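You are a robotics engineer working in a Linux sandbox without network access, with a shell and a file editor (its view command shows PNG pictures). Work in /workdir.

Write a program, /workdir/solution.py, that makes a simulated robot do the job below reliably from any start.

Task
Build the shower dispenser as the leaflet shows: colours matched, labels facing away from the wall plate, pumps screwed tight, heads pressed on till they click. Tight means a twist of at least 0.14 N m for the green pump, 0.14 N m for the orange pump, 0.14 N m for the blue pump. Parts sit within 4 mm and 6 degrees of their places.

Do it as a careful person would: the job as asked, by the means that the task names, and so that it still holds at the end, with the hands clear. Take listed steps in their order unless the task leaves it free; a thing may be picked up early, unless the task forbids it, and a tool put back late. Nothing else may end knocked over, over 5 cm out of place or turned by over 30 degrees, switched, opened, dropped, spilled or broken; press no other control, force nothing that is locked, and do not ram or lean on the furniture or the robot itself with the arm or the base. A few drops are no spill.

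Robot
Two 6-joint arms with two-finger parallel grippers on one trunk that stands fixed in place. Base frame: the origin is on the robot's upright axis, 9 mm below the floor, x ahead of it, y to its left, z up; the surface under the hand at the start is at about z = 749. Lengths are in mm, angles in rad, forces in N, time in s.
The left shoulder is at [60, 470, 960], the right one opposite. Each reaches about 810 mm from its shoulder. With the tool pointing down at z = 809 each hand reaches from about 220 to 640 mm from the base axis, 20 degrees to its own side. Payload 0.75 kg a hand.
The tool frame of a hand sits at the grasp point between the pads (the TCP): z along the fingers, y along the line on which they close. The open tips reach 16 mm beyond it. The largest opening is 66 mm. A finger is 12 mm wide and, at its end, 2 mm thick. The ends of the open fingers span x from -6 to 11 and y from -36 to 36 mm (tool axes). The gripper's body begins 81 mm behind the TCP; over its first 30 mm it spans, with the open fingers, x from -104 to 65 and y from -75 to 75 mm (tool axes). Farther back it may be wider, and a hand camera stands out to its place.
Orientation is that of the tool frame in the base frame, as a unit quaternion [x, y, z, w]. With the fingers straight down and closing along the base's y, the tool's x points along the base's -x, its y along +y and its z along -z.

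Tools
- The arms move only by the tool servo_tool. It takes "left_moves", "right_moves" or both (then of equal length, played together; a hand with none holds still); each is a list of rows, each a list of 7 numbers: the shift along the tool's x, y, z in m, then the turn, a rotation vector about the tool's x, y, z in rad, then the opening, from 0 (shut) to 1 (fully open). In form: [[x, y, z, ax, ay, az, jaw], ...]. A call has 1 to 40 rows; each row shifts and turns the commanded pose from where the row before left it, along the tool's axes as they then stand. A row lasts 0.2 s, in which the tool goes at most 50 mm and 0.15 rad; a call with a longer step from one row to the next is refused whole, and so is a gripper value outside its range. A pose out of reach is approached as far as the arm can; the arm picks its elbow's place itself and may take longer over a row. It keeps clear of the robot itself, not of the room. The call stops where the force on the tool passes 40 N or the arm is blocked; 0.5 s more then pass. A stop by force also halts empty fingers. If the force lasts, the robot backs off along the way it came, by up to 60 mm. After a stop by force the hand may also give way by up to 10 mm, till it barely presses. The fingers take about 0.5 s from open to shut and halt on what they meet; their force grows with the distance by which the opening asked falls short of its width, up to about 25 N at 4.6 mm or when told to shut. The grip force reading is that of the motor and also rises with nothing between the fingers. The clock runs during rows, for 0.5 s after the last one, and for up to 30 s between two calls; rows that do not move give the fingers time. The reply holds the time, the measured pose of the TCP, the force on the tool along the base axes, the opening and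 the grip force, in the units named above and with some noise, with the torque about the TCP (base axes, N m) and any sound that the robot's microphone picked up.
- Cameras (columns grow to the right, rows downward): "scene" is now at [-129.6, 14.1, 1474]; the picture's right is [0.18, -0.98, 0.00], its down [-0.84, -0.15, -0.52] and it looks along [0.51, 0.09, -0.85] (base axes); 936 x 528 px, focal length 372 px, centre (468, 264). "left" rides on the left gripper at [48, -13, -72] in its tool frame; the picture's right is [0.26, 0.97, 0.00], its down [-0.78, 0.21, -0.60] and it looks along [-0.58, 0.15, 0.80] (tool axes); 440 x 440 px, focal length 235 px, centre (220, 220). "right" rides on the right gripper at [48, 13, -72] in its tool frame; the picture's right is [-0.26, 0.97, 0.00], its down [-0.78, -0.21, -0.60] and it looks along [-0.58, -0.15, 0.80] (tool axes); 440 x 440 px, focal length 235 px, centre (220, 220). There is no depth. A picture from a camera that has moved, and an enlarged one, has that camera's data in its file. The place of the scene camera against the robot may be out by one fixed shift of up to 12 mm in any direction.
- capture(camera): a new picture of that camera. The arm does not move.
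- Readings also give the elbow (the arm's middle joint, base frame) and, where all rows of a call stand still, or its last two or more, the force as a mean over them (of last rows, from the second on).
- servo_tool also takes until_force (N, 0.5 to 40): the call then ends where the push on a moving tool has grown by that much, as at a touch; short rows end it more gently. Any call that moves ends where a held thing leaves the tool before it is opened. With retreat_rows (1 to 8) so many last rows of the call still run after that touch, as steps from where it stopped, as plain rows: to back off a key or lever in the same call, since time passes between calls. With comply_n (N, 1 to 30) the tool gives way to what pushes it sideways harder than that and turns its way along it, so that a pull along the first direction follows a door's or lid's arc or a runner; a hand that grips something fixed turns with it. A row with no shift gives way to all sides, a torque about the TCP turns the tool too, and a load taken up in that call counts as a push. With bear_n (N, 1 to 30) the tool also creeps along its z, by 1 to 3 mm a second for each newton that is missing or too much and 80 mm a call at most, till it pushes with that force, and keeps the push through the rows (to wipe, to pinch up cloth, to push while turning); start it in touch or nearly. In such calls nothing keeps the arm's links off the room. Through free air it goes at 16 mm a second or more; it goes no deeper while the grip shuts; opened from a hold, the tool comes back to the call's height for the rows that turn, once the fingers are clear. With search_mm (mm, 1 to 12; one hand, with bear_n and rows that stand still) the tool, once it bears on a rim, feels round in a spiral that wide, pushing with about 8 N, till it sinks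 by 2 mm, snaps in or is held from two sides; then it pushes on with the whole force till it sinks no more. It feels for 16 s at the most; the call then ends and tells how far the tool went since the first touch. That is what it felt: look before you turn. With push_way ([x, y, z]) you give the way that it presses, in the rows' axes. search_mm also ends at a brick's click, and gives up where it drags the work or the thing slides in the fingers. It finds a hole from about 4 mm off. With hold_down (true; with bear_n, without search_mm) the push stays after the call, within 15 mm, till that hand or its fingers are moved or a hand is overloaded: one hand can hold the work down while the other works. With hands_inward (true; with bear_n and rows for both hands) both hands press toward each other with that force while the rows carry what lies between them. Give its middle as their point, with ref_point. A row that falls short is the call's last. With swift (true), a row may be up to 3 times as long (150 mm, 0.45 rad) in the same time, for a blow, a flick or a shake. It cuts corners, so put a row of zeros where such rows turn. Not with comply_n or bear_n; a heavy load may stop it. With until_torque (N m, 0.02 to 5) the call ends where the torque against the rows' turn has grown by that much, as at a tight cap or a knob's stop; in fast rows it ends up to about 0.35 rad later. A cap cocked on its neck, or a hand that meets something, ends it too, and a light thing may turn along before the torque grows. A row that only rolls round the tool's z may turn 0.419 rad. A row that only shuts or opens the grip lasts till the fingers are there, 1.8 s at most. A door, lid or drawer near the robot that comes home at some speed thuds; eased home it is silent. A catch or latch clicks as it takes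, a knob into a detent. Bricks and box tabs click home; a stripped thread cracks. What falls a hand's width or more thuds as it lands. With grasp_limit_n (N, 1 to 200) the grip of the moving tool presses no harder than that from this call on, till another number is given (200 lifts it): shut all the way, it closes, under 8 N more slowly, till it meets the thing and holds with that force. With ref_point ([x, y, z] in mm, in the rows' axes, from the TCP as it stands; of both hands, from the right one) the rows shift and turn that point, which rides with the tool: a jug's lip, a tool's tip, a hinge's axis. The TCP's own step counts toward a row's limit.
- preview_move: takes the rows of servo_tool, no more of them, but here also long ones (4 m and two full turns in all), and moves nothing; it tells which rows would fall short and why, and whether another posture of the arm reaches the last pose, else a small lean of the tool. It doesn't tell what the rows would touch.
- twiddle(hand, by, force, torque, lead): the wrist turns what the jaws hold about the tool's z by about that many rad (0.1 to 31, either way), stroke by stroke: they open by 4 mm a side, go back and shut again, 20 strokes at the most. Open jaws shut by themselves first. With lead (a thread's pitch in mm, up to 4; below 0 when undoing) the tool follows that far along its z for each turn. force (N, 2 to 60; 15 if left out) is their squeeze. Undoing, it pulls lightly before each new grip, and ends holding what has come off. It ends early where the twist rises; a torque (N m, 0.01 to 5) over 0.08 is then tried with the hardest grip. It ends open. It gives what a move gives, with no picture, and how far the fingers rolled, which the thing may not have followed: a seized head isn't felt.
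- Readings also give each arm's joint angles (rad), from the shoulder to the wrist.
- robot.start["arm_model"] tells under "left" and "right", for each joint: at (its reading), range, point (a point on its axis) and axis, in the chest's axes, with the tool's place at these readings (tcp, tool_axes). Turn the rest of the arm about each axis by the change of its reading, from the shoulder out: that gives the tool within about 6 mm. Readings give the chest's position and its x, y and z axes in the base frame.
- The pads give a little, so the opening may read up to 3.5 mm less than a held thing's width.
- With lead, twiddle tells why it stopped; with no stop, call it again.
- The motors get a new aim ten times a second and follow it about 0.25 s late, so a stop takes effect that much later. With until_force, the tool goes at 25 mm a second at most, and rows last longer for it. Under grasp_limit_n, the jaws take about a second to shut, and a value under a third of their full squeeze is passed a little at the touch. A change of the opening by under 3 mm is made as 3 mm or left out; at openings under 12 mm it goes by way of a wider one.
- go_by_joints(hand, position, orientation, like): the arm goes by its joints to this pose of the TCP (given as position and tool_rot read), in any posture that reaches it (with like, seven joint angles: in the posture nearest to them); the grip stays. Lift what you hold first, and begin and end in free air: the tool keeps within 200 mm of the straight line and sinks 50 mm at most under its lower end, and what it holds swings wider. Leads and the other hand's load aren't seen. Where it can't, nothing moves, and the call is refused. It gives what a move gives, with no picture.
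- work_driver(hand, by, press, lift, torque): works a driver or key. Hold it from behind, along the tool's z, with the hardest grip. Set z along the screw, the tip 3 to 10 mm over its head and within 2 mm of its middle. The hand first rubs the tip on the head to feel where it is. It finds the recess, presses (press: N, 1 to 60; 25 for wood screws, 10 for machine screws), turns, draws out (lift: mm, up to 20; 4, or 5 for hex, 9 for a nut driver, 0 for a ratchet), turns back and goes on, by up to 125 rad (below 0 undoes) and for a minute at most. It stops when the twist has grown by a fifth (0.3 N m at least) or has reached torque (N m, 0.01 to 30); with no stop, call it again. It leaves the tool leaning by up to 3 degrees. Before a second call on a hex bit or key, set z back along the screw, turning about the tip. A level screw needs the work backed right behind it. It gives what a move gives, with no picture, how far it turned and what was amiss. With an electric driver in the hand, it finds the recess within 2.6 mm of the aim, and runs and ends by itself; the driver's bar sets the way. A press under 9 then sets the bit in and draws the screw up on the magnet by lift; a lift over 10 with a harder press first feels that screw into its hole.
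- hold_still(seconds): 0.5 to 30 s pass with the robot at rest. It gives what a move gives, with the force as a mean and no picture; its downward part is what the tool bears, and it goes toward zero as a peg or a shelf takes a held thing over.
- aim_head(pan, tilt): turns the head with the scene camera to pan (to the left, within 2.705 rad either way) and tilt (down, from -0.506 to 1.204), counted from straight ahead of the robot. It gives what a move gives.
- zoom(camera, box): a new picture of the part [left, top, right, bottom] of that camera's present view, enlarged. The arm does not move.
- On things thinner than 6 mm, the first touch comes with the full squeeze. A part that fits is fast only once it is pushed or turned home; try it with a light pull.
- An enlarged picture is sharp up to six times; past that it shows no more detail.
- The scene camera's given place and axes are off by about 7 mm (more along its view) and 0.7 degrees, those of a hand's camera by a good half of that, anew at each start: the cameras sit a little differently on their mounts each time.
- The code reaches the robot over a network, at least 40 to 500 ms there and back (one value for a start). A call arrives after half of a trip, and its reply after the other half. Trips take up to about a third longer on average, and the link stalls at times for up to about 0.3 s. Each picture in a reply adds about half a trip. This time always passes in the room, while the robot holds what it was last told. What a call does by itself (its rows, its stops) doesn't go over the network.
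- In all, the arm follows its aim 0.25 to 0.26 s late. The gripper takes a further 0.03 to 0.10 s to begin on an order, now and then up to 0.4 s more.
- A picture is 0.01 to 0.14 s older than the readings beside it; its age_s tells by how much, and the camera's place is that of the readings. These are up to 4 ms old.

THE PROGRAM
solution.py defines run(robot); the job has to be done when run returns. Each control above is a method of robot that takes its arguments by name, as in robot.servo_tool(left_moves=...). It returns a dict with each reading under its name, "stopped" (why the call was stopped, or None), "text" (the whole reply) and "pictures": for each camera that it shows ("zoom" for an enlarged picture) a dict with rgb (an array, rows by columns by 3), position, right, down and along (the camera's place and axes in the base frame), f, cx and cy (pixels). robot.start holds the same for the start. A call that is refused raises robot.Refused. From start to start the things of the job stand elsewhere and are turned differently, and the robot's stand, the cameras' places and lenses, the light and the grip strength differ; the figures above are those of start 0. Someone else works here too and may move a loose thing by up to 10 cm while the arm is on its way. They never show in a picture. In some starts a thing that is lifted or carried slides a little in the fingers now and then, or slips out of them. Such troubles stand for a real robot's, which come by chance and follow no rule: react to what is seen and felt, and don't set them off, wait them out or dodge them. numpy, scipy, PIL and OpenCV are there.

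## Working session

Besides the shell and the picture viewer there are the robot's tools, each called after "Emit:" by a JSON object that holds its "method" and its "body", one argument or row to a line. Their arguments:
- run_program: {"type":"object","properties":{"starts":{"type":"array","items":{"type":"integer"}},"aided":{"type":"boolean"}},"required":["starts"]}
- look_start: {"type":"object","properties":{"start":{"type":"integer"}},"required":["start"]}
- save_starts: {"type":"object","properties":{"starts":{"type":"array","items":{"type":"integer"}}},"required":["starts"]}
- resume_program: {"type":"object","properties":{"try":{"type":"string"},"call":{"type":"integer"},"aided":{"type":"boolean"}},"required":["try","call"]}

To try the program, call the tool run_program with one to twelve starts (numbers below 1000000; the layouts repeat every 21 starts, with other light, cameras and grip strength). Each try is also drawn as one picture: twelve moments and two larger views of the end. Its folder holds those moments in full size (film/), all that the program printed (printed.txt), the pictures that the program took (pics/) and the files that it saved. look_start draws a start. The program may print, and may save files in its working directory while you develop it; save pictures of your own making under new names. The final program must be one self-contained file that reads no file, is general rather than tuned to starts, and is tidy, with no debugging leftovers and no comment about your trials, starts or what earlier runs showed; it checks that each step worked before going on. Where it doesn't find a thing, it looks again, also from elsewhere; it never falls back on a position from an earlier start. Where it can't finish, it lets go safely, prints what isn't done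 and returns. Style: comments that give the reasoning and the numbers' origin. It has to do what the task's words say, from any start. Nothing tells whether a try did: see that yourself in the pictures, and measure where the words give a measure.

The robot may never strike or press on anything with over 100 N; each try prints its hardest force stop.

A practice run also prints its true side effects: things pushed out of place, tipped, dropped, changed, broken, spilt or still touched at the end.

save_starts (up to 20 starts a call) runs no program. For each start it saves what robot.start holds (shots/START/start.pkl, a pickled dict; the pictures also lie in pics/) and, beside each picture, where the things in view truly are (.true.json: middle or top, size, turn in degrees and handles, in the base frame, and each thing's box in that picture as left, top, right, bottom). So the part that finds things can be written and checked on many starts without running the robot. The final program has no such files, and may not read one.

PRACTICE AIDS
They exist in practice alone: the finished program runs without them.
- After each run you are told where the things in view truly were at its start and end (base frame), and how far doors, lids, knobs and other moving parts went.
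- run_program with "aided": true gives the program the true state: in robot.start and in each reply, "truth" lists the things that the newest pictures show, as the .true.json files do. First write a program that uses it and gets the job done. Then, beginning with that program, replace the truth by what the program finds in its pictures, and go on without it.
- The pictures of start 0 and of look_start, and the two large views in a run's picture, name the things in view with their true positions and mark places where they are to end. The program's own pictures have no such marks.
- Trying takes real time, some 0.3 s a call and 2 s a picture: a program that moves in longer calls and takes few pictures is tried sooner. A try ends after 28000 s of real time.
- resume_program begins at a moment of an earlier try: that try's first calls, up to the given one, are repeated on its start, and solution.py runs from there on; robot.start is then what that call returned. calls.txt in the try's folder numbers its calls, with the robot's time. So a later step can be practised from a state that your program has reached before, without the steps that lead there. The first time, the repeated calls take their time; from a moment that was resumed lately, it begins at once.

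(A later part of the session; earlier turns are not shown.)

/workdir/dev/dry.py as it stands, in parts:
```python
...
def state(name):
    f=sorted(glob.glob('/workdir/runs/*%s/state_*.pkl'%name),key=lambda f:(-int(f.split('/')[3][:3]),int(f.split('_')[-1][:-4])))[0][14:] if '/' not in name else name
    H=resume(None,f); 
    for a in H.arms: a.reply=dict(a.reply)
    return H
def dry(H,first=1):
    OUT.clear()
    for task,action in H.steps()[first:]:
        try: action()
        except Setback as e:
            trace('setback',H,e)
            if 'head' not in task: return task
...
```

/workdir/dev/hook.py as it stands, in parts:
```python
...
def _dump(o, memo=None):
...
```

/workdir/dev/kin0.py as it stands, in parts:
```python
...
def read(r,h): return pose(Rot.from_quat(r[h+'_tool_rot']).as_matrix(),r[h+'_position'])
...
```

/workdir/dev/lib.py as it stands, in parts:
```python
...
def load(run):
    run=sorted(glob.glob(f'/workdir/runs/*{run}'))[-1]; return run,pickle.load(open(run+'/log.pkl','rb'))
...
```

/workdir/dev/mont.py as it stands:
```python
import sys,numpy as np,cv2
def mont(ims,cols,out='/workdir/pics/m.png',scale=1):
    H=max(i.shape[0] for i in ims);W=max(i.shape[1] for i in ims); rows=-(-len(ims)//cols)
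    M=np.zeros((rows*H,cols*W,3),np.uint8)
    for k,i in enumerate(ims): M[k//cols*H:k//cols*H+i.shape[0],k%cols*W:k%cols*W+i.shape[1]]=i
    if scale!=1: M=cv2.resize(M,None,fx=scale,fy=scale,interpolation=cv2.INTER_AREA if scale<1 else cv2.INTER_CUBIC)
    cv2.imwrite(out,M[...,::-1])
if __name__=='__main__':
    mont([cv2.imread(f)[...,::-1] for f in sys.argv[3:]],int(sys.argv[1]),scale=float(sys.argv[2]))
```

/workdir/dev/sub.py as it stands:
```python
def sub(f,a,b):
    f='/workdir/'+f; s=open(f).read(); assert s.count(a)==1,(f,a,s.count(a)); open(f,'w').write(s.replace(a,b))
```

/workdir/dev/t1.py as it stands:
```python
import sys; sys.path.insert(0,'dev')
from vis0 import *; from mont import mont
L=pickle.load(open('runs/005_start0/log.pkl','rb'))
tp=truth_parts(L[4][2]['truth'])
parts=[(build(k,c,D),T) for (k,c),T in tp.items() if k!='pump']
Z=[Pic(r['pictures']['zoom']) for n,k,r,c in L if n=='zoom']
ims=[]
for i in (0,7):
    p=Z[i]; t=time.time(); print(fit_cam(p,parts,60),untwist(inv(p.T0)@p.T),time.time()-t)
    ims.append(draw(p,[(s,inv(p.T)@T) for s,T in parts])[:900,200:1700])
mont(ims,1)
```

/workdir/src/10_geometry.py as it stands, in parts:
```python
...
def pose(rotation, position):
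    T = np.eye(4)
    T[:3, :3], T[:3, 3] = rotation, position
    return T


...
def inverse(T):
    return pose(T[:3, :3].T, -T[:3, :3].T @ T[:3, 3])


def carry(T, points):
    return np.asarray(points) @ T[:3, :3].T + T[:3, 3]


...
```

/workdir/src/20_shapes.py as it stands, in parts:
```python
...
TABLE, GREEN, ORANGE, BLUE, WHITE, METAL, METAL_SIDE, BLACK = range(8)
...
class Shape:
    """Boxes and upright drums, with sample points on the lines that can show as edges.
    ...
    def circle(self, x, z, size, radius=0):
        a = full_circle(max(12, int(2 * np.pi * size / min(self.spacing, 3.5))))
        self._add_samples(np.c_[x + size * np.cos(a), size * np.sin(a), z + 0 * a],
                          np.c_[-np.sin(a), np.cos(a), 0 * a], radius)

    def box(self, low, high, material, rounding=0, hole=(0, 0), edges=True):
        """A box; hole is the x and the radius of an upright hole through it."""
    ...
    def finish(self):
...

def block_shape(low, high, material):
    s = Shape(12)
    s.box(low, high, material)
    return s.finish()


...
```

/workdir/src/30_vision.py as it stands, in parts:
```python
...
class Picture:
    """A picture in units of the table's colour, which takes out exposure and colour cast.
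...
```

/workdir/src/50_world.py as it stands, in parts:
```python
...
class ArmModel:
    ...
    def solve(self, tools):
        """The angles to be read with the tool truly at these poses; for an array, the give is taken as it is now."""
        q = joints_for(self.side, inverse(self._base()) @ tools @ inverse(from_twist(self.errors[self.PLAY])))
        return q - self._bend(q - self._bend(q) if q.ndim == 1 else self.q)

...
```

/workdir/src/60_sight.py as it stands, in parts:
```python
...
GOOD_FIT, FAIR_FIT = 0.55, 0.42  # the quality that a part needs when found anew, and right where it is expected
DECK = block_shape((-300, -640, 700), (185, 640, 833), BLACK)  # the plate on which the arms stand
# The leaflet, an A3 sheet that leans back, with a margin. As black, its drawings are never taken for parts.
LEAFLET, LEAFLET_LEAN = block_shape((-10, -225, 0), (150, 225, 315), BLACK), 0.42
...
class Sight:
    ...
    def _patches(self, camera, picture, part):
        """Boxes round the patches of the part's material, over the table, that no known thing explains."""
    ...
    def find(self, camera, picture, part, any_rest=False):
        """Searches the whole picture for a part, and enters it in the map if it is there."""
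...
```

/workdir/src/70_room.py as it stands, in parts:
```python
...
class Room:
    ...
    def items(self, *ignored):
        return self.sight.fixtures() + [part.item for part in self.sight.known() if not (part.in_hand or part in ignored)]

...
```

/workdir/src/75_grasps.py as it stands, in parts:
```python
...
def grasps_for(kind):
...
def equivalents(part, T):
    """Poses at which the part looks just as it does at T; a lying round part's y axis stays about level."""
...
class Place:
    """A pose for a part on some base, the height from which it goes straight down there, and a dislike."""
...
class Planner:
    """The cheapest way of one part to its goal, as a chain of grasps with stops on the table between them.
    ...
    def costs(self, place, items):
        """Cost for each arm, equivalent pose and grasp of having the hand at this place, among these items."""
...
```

Emit:
{"method": "resume_program", "body": {
  "try": "038_start8",
  "call": 73,
  "aided": true
}}

```text
start 8: the program ran to its end; ended at 195 s after 7 calls; force stops 0; side effects: none; picture: runs/041_start8/film.png
truly, at the start (base frame, mm): dispenser bracket middle [553.0, -83.0, 776.0], turned 104.0 degrees; shampoo bottle middle [593.0, 234.0, 813.0], turned -6.0 degrees; green collar middle [412.0, 137.0, 745.0], turned -20.0 degrees; conditioner bottle middle [341.0, 225.0, 813.0], turned -8.0 degrees; orange collar middle [418.0, 335.0, 745.0], turned -57.0 degrees; body wash bottle middle [558.0, 89.0, 813.0], turned -165.0 degrees; blue collar middle [646.0, 385.0, 745.0], turned -7.0 degrees; neck plate middle [333.0, -12.0, 749.0], turned 113.0 degrees; green pump head middle [532.0, -278.0, 750.0], turned -99.0 degrees; orange pump middle [326.0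, -256.0, 753.0], turned -58.0 degrees; orange pump head middle [390.0, -544.0, 750.0], turned -32.0 degrees; blue pump middle [385.0, -378.0, 753.0], turned -175.0 degrees; blue pump head middle [554.0, -521.0, 750.0], turned 70.0 degrees
truly, at the end (base frame, mm): dispenser bracket middle [553.0, -83.0, 776.0], turned 104.0 degrees; shampoo bottle middle [593.0, 234.0, 813.0], turned -6.0 degrees; green collar middle [412.0, 137.0, 745.0], turned -20.0 degrees; conditioner bottle middle [341.0, 225.0, 813.0], turned -8.0 degrees; orange collar middle [418.0, 335.0, 745.0], turned -57.0 degrees; body wash bottle middle [558.0, 89.0, 813.0], turned -165.0 degrees; blue collar middle [646.0, 385.0, 745.0], turned -7.0 degrees; neck plate middle [333.0, -12.0, 749.0], turned 113.0 degrees; green pump middle [199.0, -452.0, 752.0], turned -16.0 degrees; green pump head middle [532.0, -278.0, 750.0], turned -99.0 degrees; orange pump middle [326.0, -256.0, 753.0], turned -58.0 degrees; orange pump head middle [390.0, -544.0, 750.0], turned -32.0 degrees; blue pump middle [385.0, -378.0, 753.0], turned -175.0 degrees; blue pump head middle [554.0, -521.0, 750.0], turned 70.0 degrees
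```

```bash
cd /workdir && grep -v "^ \[" runs/041_start8/trace.txt | cut -c1-200; cat > dev/bal.py <<'E'
import sys,cv2
from mont import mont
mont([cv2.convertScaleAbs(cv2.imread(f),alpha=1.4) for f in sys.argv[3:]],int(sys.argv[1]),scale=float(sys.argv[2]))
E
python3 dev/bal.py 3 1 runs/041_start8/bal/*.png
```

```text
 74   185     mv l   [ 299.  641. 1059.] miss [-1.4 -0.5 -1.3] [ 0 -1  5 -2  1 -5] F [8 5 2] op 66.0
 74   185 q [ 0.1 -0.1  2.1 -0.   1.2  2.8] True [30.]
 75   190     mv r   [ 339. -457.  939.] miss [-1.1 -0.7 -0.3] [ -1  -1   2  -2   2 -11] F [2 0 4] op 66.0
 76   190   look r opu:0.72 bpu:0.72 ohe:0.77
 76   190 False [[1. 0. 0. 0.]
 76   190 q [ 0.1  0.1  2.2 -0.   1.   2.8] True [23.2]
 77   192     mv r   [ 330. -456.  840.] miss [0.1 0.6 0.6] [ 1 -3  1  2 -2  6] F [2 0 4] op 66.0
 78   192   look r bpu:0.76
 78   192 False [[1. 0. 0. 0.]
 78   192 q [ 0.8 -0.   2.2  0.   1.   2.8] True [30.]
 79   195     mv r   [ 280. -267.  890.] miss [ 0.6 -1.1  0.5] [-3 -2  1 -2  1  0] F [ 1  0 -5] op 66.0
 80   195   look r opu:0.75 bpu:0.70
 80   195 False [[1. 0. 0. 0.]
 80   195 STAGE x cpu 1
```

View /workdir/pics/m.png

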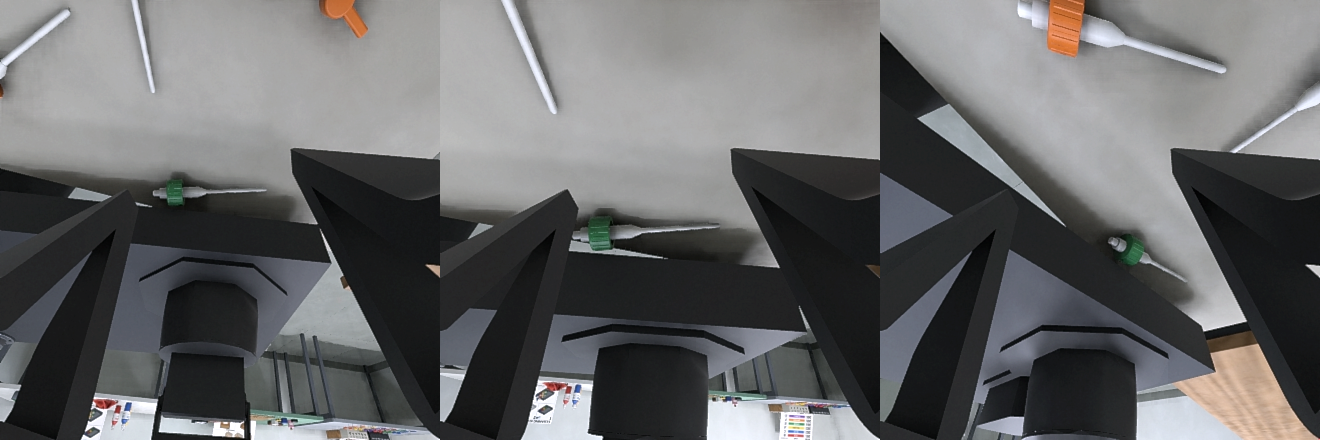

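```bash
cd /workdir/dev && cat > /tmp/t.py <<'E'
from dry import *
H=state('041_start8/state_080.pkl')
L=pickle.load(open('/workdir/runs/041_start8/log.pkl','rb'))
print([t for t in L['log'][-1][2]['truth'] if t['name']=='green pump'])
print('table',H.table.pose[2,3], H.sight.table_rim)
cams={}
for f in L['fits']: cams[f['pic']]=f
ims=[]
for k,f in cams.items():
    im=cv2.convertScaleAbs(cv2.imread(f'/workdir/runs/041_start8/bal/{k}.png'),alpha=2.2); im=cv2.resize(im,None,fx=2,fy=2)
    fo,c,_=f['args']
    def px(P):
        P=carry(inverse(f['campose']),np.array(P,float)); return ((P[:,:2]/P[:,2:]*fo+c)*2).astype(int)
    for x,z,col in ((185,833,(255,0,0)),(170,833,(0,255,0)),(170,793,(0,255,255))):
        for p in px([(x,y,z) for y in range(-640,-200,20)]): cv2.circle(im,tuple(p.tolist()),2,col,-1)
    ims.append(im)
mont(ims,3)
E
python3 /tmp/t.py 2>&1 | tail; cp /tmp/t.py /workdir/dev/t1.py; python3 t1.py
```

```text
Traceback (most recent call last):
  File "/tmp/t.py", line 1, in <module>
    from dry import *
ModuleNotFoundError: No module named 'dry'
[{'name': 'green pump', 'centre': [199.0, -452.0, 752.0], 'size': [34.0, 34.0, 151.0], 'yaw': -16.0, 'tilt': 83, 'foot_top_z': [722.0, 783.0]}]
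table 739.7264753695404 [[ 799.7  538.7]
 [ 339.5  620.8]
 [ 320.7  603.7]
 [ 215.7   11. ]
 [ 224.7 -678.1]
 [ 797.7 -784.3]]
```

View /workdir/pics/m.png

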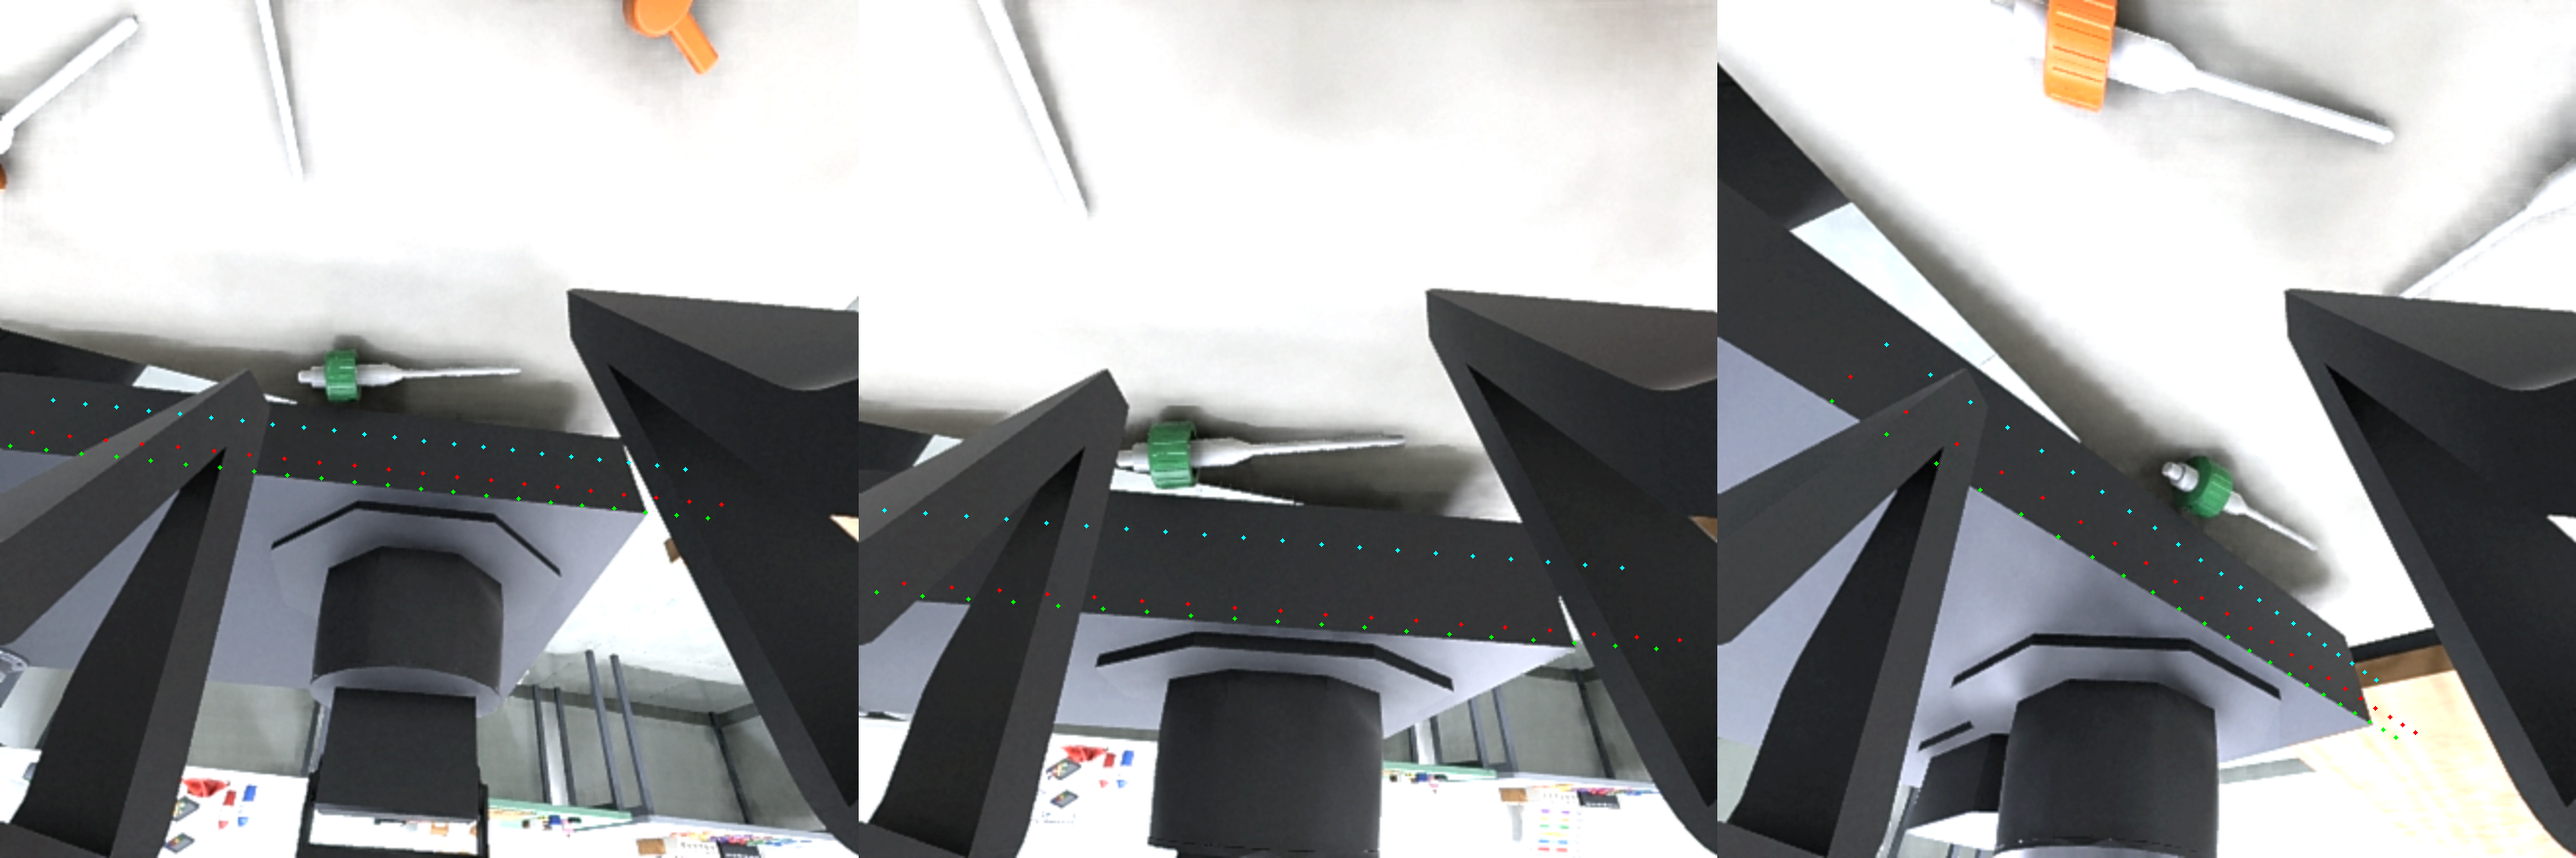

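```bash
cd /workdir && cat src/30_vision.py; cat dev/show.py; cat dev/sub.py
```

```text
# ---------------------------------------------------------------------------------------------
# Fitting a shape to a picture. Poses here are in the camera's frame: x right, y down, z along.
# ---------------------------------------------------------------------------------------------

BRIGHT, GREY = 0, 4  # picture signals besides the three colours, which keep their own numbers
# How much bluer than the beige table each colourless material looks (log of blue over yellow).
# Shadows and glints hardly change this, which makes it the best sign of metal and white parts.
GREYNESS = np.array([0, 0, 0, 0, 0.07, 0.14, 0.03, 0])
EDGE_SLOPE = np.array([0.04, 0.035, 0.05, 0.05, 0.009])  # change per pixel that counts as half an edge
DICE = np.random.default_rng(0)


def meets_balls(rays, balls):
    along = np.maximum(rays @ balls[:, :3].T, 0)
    return ((balls[:, :3] ** 2).sum(1) - along ** 2 < balls[:, 3] ** 2).any(-1)


class Picture:
    """A picture in units of the table's colour, which takes out exposure and colour cast.

    fingers are balls, in the camera's frame, round what shows of the hand that carries the camera.
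    """

    def __init__(self, balanced, focal, centre, fingers=None):
        self.focal, self.centre = focal, np.array(centre) - 0.5
        trace("raw", self, balanced, focal, centre, fingers)
        self.size = np.array(balanced.shape[1::-1])
        r, g, b = cv2.split(cv2.GaussianBlur(balanced, (0, 0), 0.8) + np.float32(0.04))
        level = (r + g + b) / 3
        grey = np.clip(cv2.GaussianBlur(np.log(2 * b / (r + g)), (0, 0), 0.6), -0.1, 0.3)
        # Each colour's signal is about zero on that plastic, lit or shaded, and lower on everything else.
        self.signals = [np.log(level), 0.66 * g - (r + b) / 2, 0.42 * r - (g + b) / 2, 0.48 * b - (r + g) / 2, grey]
        self.label = np.full(level.shape, TABLE, np.uint8)
        self.label[grey > 0.04] = WHITE
        self.label[grey > 0.10] = METAL
        robot = (level < 0.33) | (grey > 0.05) if fingers is None else self._cover(fingers)
        self.label[robot & (level < 0.58)] = BLACK
        self.label[(g > 1.15 * r + 0.03) & (g > 1.04 * b + 0.01)] = GREEN
        self.label[(r > 1.2 * g + 0.04) & (g > 1.05 * b)] = ORANGE
        self.label[(b > 1.45 * r + 0.05) & (b > 1.2 * g + 0.02)] = BLUE
        self._responses = {}

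    def _cover(self, balls):
        coarse = self.size // 4
        met = meets_balls(self.rays(grid(np.arange(coarse[1]), np.arange(coarse[0]))[:, ::-1] * 4 + 1.5), balls)
        return cv2.resize(met.reshape(coarse[::-1]).astype(np.uint8), self.size.tolist()) > 0

    def pixels(self, points):
        return points[..., :2] / np.maximum(points[..., 2:], 1) * self.focal + self.centre

    def rays(self, pixels):
        return unit(np.c_[(pixels - self.centre) / self.focal, np.ones(len(pixels))])

    def label_at(self, pixels):
        """What each pixel shows; beyond the picture's rim it counts as hidden, like the robot's black."""
        whole = np.rint(pixels).astype(int)
        inside = np.clip(whole, 0, self.size - 1)
        return np.where((whole == inside).all(-1), self.label[inside[..., 1], inside[..., 0]], BLACK)

    def response(self, signal, octant):
        """How clearly (0 to 255) a signal steps up in one of eight directions, at every pixel."""
        if signal not in self._responses:
            gx, gy = (cv2.Sobel(self.signals[signal], cv2.CV_32F, k, 1 - k, scale=1 / 8) for k in (1, 0))
            scale = 255 / (gx * gx + gy * gy + np.float32(EDGE_SLOPE[signal] ** 2))
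            near = np.ones((5, 5), np.uint8)
            if signal in COLOURS:
                own = (self.label == signal).astype(np.uint8)
                scale *= cv2.morphologyEx(own, cv2.MORPH_GRADIENT, near)
            else:
                scale *= cv2.erode((self.label != BLACK).astype(np.uint8), near)
            along = [gx * float(np.cos(a)) + gy * float(np.sin(a)) for a in full_circle(8)]
            self._responses[signal] = [
                (np.maximum(along[k] ** 2 - along[k - 2] ** 2 / 2, 0) * scale
                 * ((along[k] > 0) | (signal == BRIGHT))).astype(np.uint8) for k in range(8)]
        return self._responses[signal][octant]


def cast_scene(items, rays):
    """Distance, material, face and item number that each ray meets among (shape, pose) items."""
    depth = np.full(len(rays), FAR)
    material, face, owner = np.full(len(rays), TABLE), np.full(len(rays), -1), np.full(len(rays), -1)
    for number, (shape, T) in enumerate(items):
        middle = carry(T, shape.middle)
        near = np.flatnonzero(middle @ middle - (rays @ middle) ** 2 < shape.reach ** 2)
        if len(near):
            d, m, f = shape.cast(inverse(T)[:3, 3], rays[near] @ T[:3, :3])
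            first = d < depth[near]
            hit = near[first]
            depth[hit], material[hit], face[hit], owner[hit] = d[first], m[first], f[first], number
    return depth, material, face, owner


def grazed(T, rays, face):
    """Which rays meet a box's flat face nearly edge on, where it mirrors its surroundings and loses its colour."""
    return (face < 3) & (abs((rays * T.T[face % 3, :3]).sum(-1)) < 0.2)


class Outline:
    """The edge samples of a shape that should show, with the step in the picture that each expects."""

    def __init__(self, picture, shape, T, others=()):
        self.picture = picture
        points, tangents = carry(T, shape.points), shape.tangents @ T[:3, :3].T
        graze = np.clip(1 - (shape.radii / np.linalg.norm(points, axis=1)) ** 2, 0.01, 1)[:, None]
        points = points * graze + unit(np.cross(tangents, points)) * shape.radii[:, None] * np.sqrt(graze)
        pixels = picture.pixels(points)
        framed = (points[:, 2] > 20) & ((pixels > 3) & (pixels < picture.size - 4)).all(1)
        points, tangents, radii = points[framed], tangents[framed], shape.radii[framed]
        normals = unit(np.cross(tangents, points))

        # Rays to a sample and just to either side of it tell whether it is in view and parts two surfaces.
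        # Two more, farther aside, tell whether the colours there are wide enough to be made out.
        pixel = points[:, 2:] / picture.focal
        gap = np.maximum(0.6, 0.8 * pixel)
        rays = unit(np.vstack([points + aside * normals for aside in (-gap, gap, 0, -2.6 * pixel, 2.6 * pixel)]))
        depth, material, face, owner = (a.reshape(5, -1) for a in cast_scene([(shape, T), *others], rays))
        colours = np.where(material <= BLUE, material, TABLE)
        slack = 6 * gap[:, 0] + abs(radii) / 2
        in_front, own = depth < np.linalg.norm(points, axis=1) - slack, owner[:2] == 0
        in_view = own.any(0) & ~in_front[2] & (own | ~in_front[:2]).all(0)
        in_view &= (material != BLACK).all(0) | colours.any(0) | (pixel[:, 0] < 0.6)
        in_view &= (colours[:2] == colours[3:]).all(0) | (pixel[:, 0] < 0.25)
        fold = (abs(depth[0] - depth[1]) > slack) | (owner[0] != owner[1]) | ((face[0] != face[1]) & (radii == 0))
        # The folds of sheet metal lie too close together to be told apart at less than a pixel a mm.
        keep = in_view & ((material[0] != material[1]) | (fold & ((material[0] <= WHITE) | (gap[:, 0] < 0.8))))

        points, material, own = points[keep], material[:2, keep], own[:, keep]
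        self.pixels, self.normals = picture.pixels(points), unit(normals[keep, :2])
        self.scale = picture.focal / points[:, 2]  # pixels per mm
        self.outward, self.colours = 1.0 * own[0] - own[1], colours[:2, keep]
        a, b = material
        cases = [(a == b) | (material >= WHITE).all(0), self.colours[1] > 0, self.colours[0] > 0]
        self.signal = np.select(cases, [BRIGHT, b, a], GREY)
        self.sign = np.select(cases, [1, 1, -1], np.sign(GREYNESS[b] - GREYNESS[a]))
        mirroring, white = own & grazed(T, unit(points), face[:2, keep]), own & (material == WHITE)
        self.any_colour = mirroring | (white & own.all(0))  # white takes on the colour next to it
        doubtful = [(a == b) | (material >= METAL).all(0) | mirroring.any(0), (material == METAL_SIDE).any(0),
                    ~self.colours.any(0)]
        length = np.linalg.norm(np.cross(tangents[keep], unit(points)), axis=1)  # less than 1 if foreshortened
        self.trust = np.select(doubtful, [0.3, 0.4, 0.7], 1) * np.minimum(1.3 * length, 1)
        # How far each sample moves in the picture (u and v) with a twist of the shape.
        rows = np.concatenate([np.tile(np.eye(2), (len(points), 1, 1)), -(points[:, :2] / points[:, 2:])[..., None]], 2)
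        rows = rows @ T[:3, :3] * self.scale[:, None, None]
        self.motion = np.concatenate([rows, np.cross(carry(inverse(T), points)[:, None], rows)], 2)

    def __len__(self):
        return len(self.pixels)

    def steps(self, reach):
        """Offsets along each sample's normal at which a fitting step lies, and how well it fits (0 to 1)."""
        offsets = np.arange(-reach - 3, reach + 4)
        line = self.pixels[:, None] + offsets[:, None] * self.normals[:, None]
        profile = np.zeros(line.shape[:2])
        for signal, aside in itertools.product(np.unique(self.signal), (-1.5, 0, 1.5)):
            own = self.signal == signal
            at = (line[own] + aside * (self.normals[own, None, ::-1] * (1, -1))).astype(np.float32)
            profile[own] += cv2.remap(self.picture.signals[signal], at, None, cv2.INTER_LINEAR) / 3
        slope = (profile[:, 3:-1] - profile[:, 1:-3]) / 2 * self.sign[:, None]
        slope = np.where((self.signal == BRIGHT)[:, None], abs(slope), slope)
        before, here, after = slope[:, :-2], slope[:, 1:-1], slope[:, 2:]
        peak = (here >= before) & (here > after) & (here > 0)
        fine = np.where(peak, (after - before) / (2 * np.maximum(2 * here - before - after, 1e-9)), 0)
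        label = self.picture.label_at(line)
        label = np.where((label == WHITE) | (label == METAL), TABLE, label)
        sides = (([label[:, :-6], label[:, 6:]] == self.colours[..., None]) | self.any_colour[..., None]).all(0)
        # A step in colour is the smaller the deeper the shade.
        shade = np.exp(self.picture.signals[BRIGHT][tuple(self.pixels.astype(int).T[::-1])])
        half = EDGE_SLOPE[self.signal] * np.where(np.isin(self.signal, list(COLOURS)), np.clip(shade, 0.3, 1), 1)
        return offsets[3:-3] + fine, peak * sides * here ** 2 / (here ** 2 + half[:, None] ** 2)

    def uncovered(self):
        """Which samples have no black of the robot beside them."""
        beside = self.pixels + np.array([-3, 3])[:, None, None] * self.normals
        return (self.picture.label_at(beside) != BLACK).all(0)


class EdgeField:
    """Edge responses in a window of a picture, widened by a tolerance, for scoring many guesses at once."""

    def __init__(self, picture, low, high, tolerance):
        self.picture, self.tolerance, self.maps = picture, max(1, int(round(tolerance))), {}
        self.low = np.clip(low, 0, picture.size - 3).astype(int)
        self.high = np.clip(high, self.low + 3, picture.size).astype(int)

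    def _map(self, signal, octant):
        if (signal, octant) not in self.maps:
            window = self.picture.response(signal, octant)[self.low[1]:self.high[1], self.low[0]:self.high[0]]
            width = 2 * self.tolerance + 1
            wide = cv2.blur(cv2.dilate(window, np.ones((width, width), np.uint8)), (width, width))
            self.maps[signal, octant] = np.pad(wide, 1)
        return self.maps[signal, octant]

    def score(self, outline, displacements):
        """Summed response for each guess; displacements is guesses x (samples or 1) x 2, in pixels."""
        way = outline.normals * outline.sign[:, None]
        keys = outline.signal * 8 + np.rint(np.arctan2(way[:, 1], way[:, 0]) * 4 / np.pi).astype(int) % 8
        at = np.clip((displacements + (outline.pixels - self.low + 1.5)).astype(np.int32), 0, self.high - self.low + 1)
        total = np.zeros(len(at))
        for key in np.unique(keys):
            own = keys == key
            total += self._map(*divmod(key, 8))[at[:, own, 1], at[:, own, 0]] @ outline.trust[own]
        return total / 255


class Fit:
    """The pose near a guess, within its covariance, at which a shape's outline meets the picture's edges.

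    quality (0 to 1) is the share of the outline that was met, less any wrong colour inside it, and
    seen is the length of outline that could be judged. info and pull are the evidence in information
    form, for the twist from the guess.
    """

    def __init__(self, picture, shape, guess, covariance, others):
        self.picture, self.shape, self.guess, self.others = picture, shape, guess, others
        self.covariance = covariance + np.diag([1e-3] * 3 + [1e-7] * 3)
        self.twist, self.quality, self.seen = np.zeros(6), 0.0, 0.0
        if self._search() and self._refine():
            self.quality *= self._colour_agreement() ** 2

    @property
    def pose(self):
        return self.guess @ from_twist(self.twist)

    @property
    def surprise(self):
        """The squared distance from the guess, in standard deviations."""
        return self.twist @ np.linalg.solve(self.covariance, self.twist)

    def evidence(self, covariance):
        """Twice the log likelihood of what was seen, had the guess had this covariance."""
        gain = np.eye(6) + covariance @ self.info
        return self.pull @ np.linalg.solve(gain, covariance @ self.pull) - np.linalg.slogdet(gain)[1]

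    def _outline(self):
        outline = Outline(self.picture, self.shape, self.pose, self.others)
        return outline if len(outline) >= 10 else None

    def _search(self):
        """Draws guesses from an ever narrower cloud until the edges are within a pixel or two."""
        root, inverse_covariance = np.linalg.cholesky(self.covariance) * 1.3, np.linalg.inv(self.covariance)
        while outline := self._outline():
            blur = np.sqrt(((outline.motion @ root) ** 2).sum(2).mean())
            if blur < max(1.5, 0.4 * outline.scale.mean()):
                return True
            changes = np.vstack([np.zeros(6), DICE.normal(size=(700, 6)) @ root.T])
            field = EdgeField(self.picture, outline.pixels.min(0) - 4 * blur, outline.pixels.max(0) + 4 * blur,
                              min(0.35 * blur, 5 * outline.scale.mean()))
            score = field.score(outline, np.tensordot(changes, outline.motion, (1, 2))) / outline.trust.sum()
            twists = self.twist + changes
            self.twist = twists[np.argmax(score - 0.002 * (twists @ inverse_covariance * twists).sum(1))]
            root = root * 0.45
        return False

    def _refine(self):
        """Least squares on the nearest fitting steps, with a narrowing tolerance against false ones."""
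        prior = np.linalg.inv(self.covariance)
        for widths in ((5, 4, 3), (2.5, 2, 1.5), (1.3, 1.2, 1.2)):
            outline = self._outline()
            if not outline:
                return False
            noise = np.hypot(0.45, 0.15 * outline.scale)  # half a pixel, and the models' own 0.15 mm
            offsets, strength = outline.steps(int(2 * widths[0] * noise.mean()) + 1)
            rows = (outline.normals[..., None] * outline.motion).sum(1) / noise[:, None]
            offsets, change = offsets / noise[:, None], np.zeros(6)
            swell = outline.outward[:, None] * (np.isin(outline.signal, list(COLOURS))[:, None] == (True, False))
            for width in widths:
                match = strength * np.exp(-((offsets - (rows @ change)[:, None]) / width) ** 2 / 2)
                target = (match * offsets).sum(1) / (match.sum(1) + 1e-9)
                weight = outline.trust * match.sum(1) / (match.sum(1) + 0.1)
                # Neighbouring samples err together, so a whole outline counts as 25 measurements at most. Blur
                # may swell or shrink its coloured and its grey stretches by half the noise, whatever the pose.
                share = weight / (1 + weight.sum() / 25)
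                weighted, swelling = rows.T * share, swell.T * share
                weighted -= weighted @ swell @ np.linalg.solve(swelling @ swell + 4 * np.eye(2), swelling)
                self.info = weighted @ rows
                self.pull = weighted @ target + self.info @ self.twist
                change = np.linalg.solve(self.info + prior, self.pull) - self.twist
            self.twist = self.twist + change
        judged = outline.uncovered() | (weight > 0.5 * outline.trust)
        self.seen = outline.trust[judged].sum() * min(self.shape.spacing, 4)
        self.quality = weight[judged].sum() / (outline.trust[judged].sum() + 1)
        return True

    def _colour_agreement(self):
        """Share of the shape's area that shows the colour it should; this tells which way a label faces."""
        corners = np.clip(self.picture.pixels(carry(self.pose, self.shape.corners)), 0, self.picture.size - 1)
        pixels = grid(*np.linspace(corners.min(0), corners.max(0), 28).T)
        rays = self.picture.rays(pixels)
        _, material, face, owner = cast_scene([(self.shape, self.pose), *self.others], rays)
        label = self.picture.label_at(pixels + grid((-1, 1), (-1, 1))[:, None])
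        judged = (owner == 0) & (label != BLACK).all(0) & (material != METAL_SIDE) & ~grazed(self.pose, rays, face)
        agree = np.where(material <= BLUE, label == material, ~np.isin(label, list(COLOURS))).any(0)
        return (agree[judged].sum() + 2) / (judged.sum() + 3)

"""show.py run scale cols pic... ; prefix r = refit with present code, p = plain"""
from lib import *
run,D=load(sys.argv[1]); sc=float(sys.argv[2]); ims=[]
for a in sys.argv[4:]:
    n='%03d'%int(a.lstrip('rp')); F={f['part']:f for f in D['fits'] if f['pic']==n}
    pic=load_pic(run,next(iter(F.values())) if F else dict(pic=n,args=(1,(0,0)))); im=to_im(pic,sc)
    for k,f in F.items():
        if a[0]=='p': break
        T=f['pose']
        if a[0]=='r':
            fit=Fit(pic,SHAPES[k],f['guess'],f['cov'],others_of(f)); T=fit.pose; print(n,k,'%.2f -> %.2f'%(f['quality'],fit.quality),'seen %.0f sur %.0f'%(fit.seen,fit.surprise))
        draw(im,pic,SHAPES[k],T,others_of(f),sc)
    cv2.putText(im,n,(4,16),0,.6,(255,0,0),2); ims.append(im)
mont(ims,int(sys.argv[3]))
def sub(f,a,b):
    f='/workdir/'+f; s=open(f).read(); assert s.count(a)==1,(f,a,s.count(a)); open(f,'w').write(s.replace(a,b))
```

```bash
cd /workdir/dev && cat > t1.py <<'E'
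from dry import *
import dry
H=state('041_start8/state_080.pkl')
L=pickle.load(open('/workdir/runs/041_start8/log.pkl','rb'))
cams={}
for f in L['fits']: cams[f['pic']]=f
def tr(kind,*a):
    if kind in('find','found'): print(kind,'%.2f %.0f'%(a[3].quality,a[3].seen),(a[0].pose@a[3].pose)[:3,3])
dry.trace=tr
arm=H.arms[1]; part=H.parts['pump',GREEN]
import re
src=open('/workdir/src/60_sight.py').read(); g=dict(vars(dry)); exec(src,g); S=g['Sight']
for k,f in cams.items():
    pic=Picture(cv2.imread(f'/workdir/runs/041_start8/bal/{k}.png').astype(np.float32)/120,*f['args'])
    arm.model.q=f['q']; arm.model._located=None
    print(k,(pic.label==GREEN).sum(),H.sight._patches(arm.camera,pic,part))
    print(S.find(H.sight,arm.camera,pic,part))
E
python3 t1.py
```

```text
076 778 []
False
078 961 []
False
080 571 []
False
```

```bash
cd /workdir/dev && python3 - <<'E'
from sub import sub
sub('src/60_sight.py','DECK = block_shape((-300, -640, 700), (185, 640, 833), BLACK)  # the plate on which the arms stand\n','DECK = deck_shape()\n')
sub('src/20_shapes.py','''def block_shape(''','''def deck_shape():
    """The robot's own slab, in the base frame, with the feet of its two arms."""
    s = Shape(50)
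    s.box((-300, -602, 765), (172, 602, 835), BLACK)
    for y, (half, top) in itertools.product((-470, 470), ((102, 843), (60, 1000))):
        s.box((60 - half, y - half, 835), (60 + half, y + half, top), BLACK)
    return s.finish()


def block_shape(''')
E
cat >> t1.py <<'E'
print(part.pose)
pl=Planner(H.room,part,None,grasps_for('pump'))
c=pl.costs(Place(part,np.eye(4)),pl.items)+pl.dislike
for a,e,g in zip(*np.nonzero(np.isfinite(c))):
    tool=equivalents(part,part.pose)[e]@pl.tools[g]; print(a,e,g,'%.1f'%c[a,e,g],tool[:3,2].round(2),H.arms[a].model.solve(tool))
pickle.dump(dry._dump(H),open('/workdir/runs/041_start8/state_079.pkl','wb'))
E
python3 t1.py
```

```text
076 778 [(array([166., 180.]), array([184., 194.]))]
find 0.72 286 [ 193.2 -410.5  762.8]
find 0.59 272 [ 179.8 -405.7  747.8]
find 0.28 264 [ 197.2 -392.4  767.6]
find 0.27 261 [ 187.2 -397.7  758.9]
found 0.72 286 [ 193.3 -410.5  762.7]
True
078 961 [(array([148., 218.]), array([172., 232.]))]
find 0.74 243 [ 184.6 -407.8  754.5]
find 0.45 249 [ 174.5 -397.7  748.6]
find 0.64 179 [ 175.8 -387.5  751.4]
find 0.59 158 [ 183.6 -388.7  756.7]
found 0.74 243 [ 184.6 -407.8  754.5]
True
080 571 [(array([244., 234.]), array([266., 260.]))]
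find 0.64 307 [ 189.5 -411.3  756.2]
find 0.45 274 [ 188.8 -391.5  759.7]
find 0.40 234 [ 181.6 -416.8  744.9]
find 0.33 221 [ 184.9 -401.8  755.4]
found 0.64 307 [ 189.5 -411.3  756.2]
True
[[  -0.    -1.    -0.1  189.5]
 [   0.1   -0.1    1.  -411.4]
 [  -1.    -0.     0.1  756.2]
 [   0.     0.     0.     1. ]]
```

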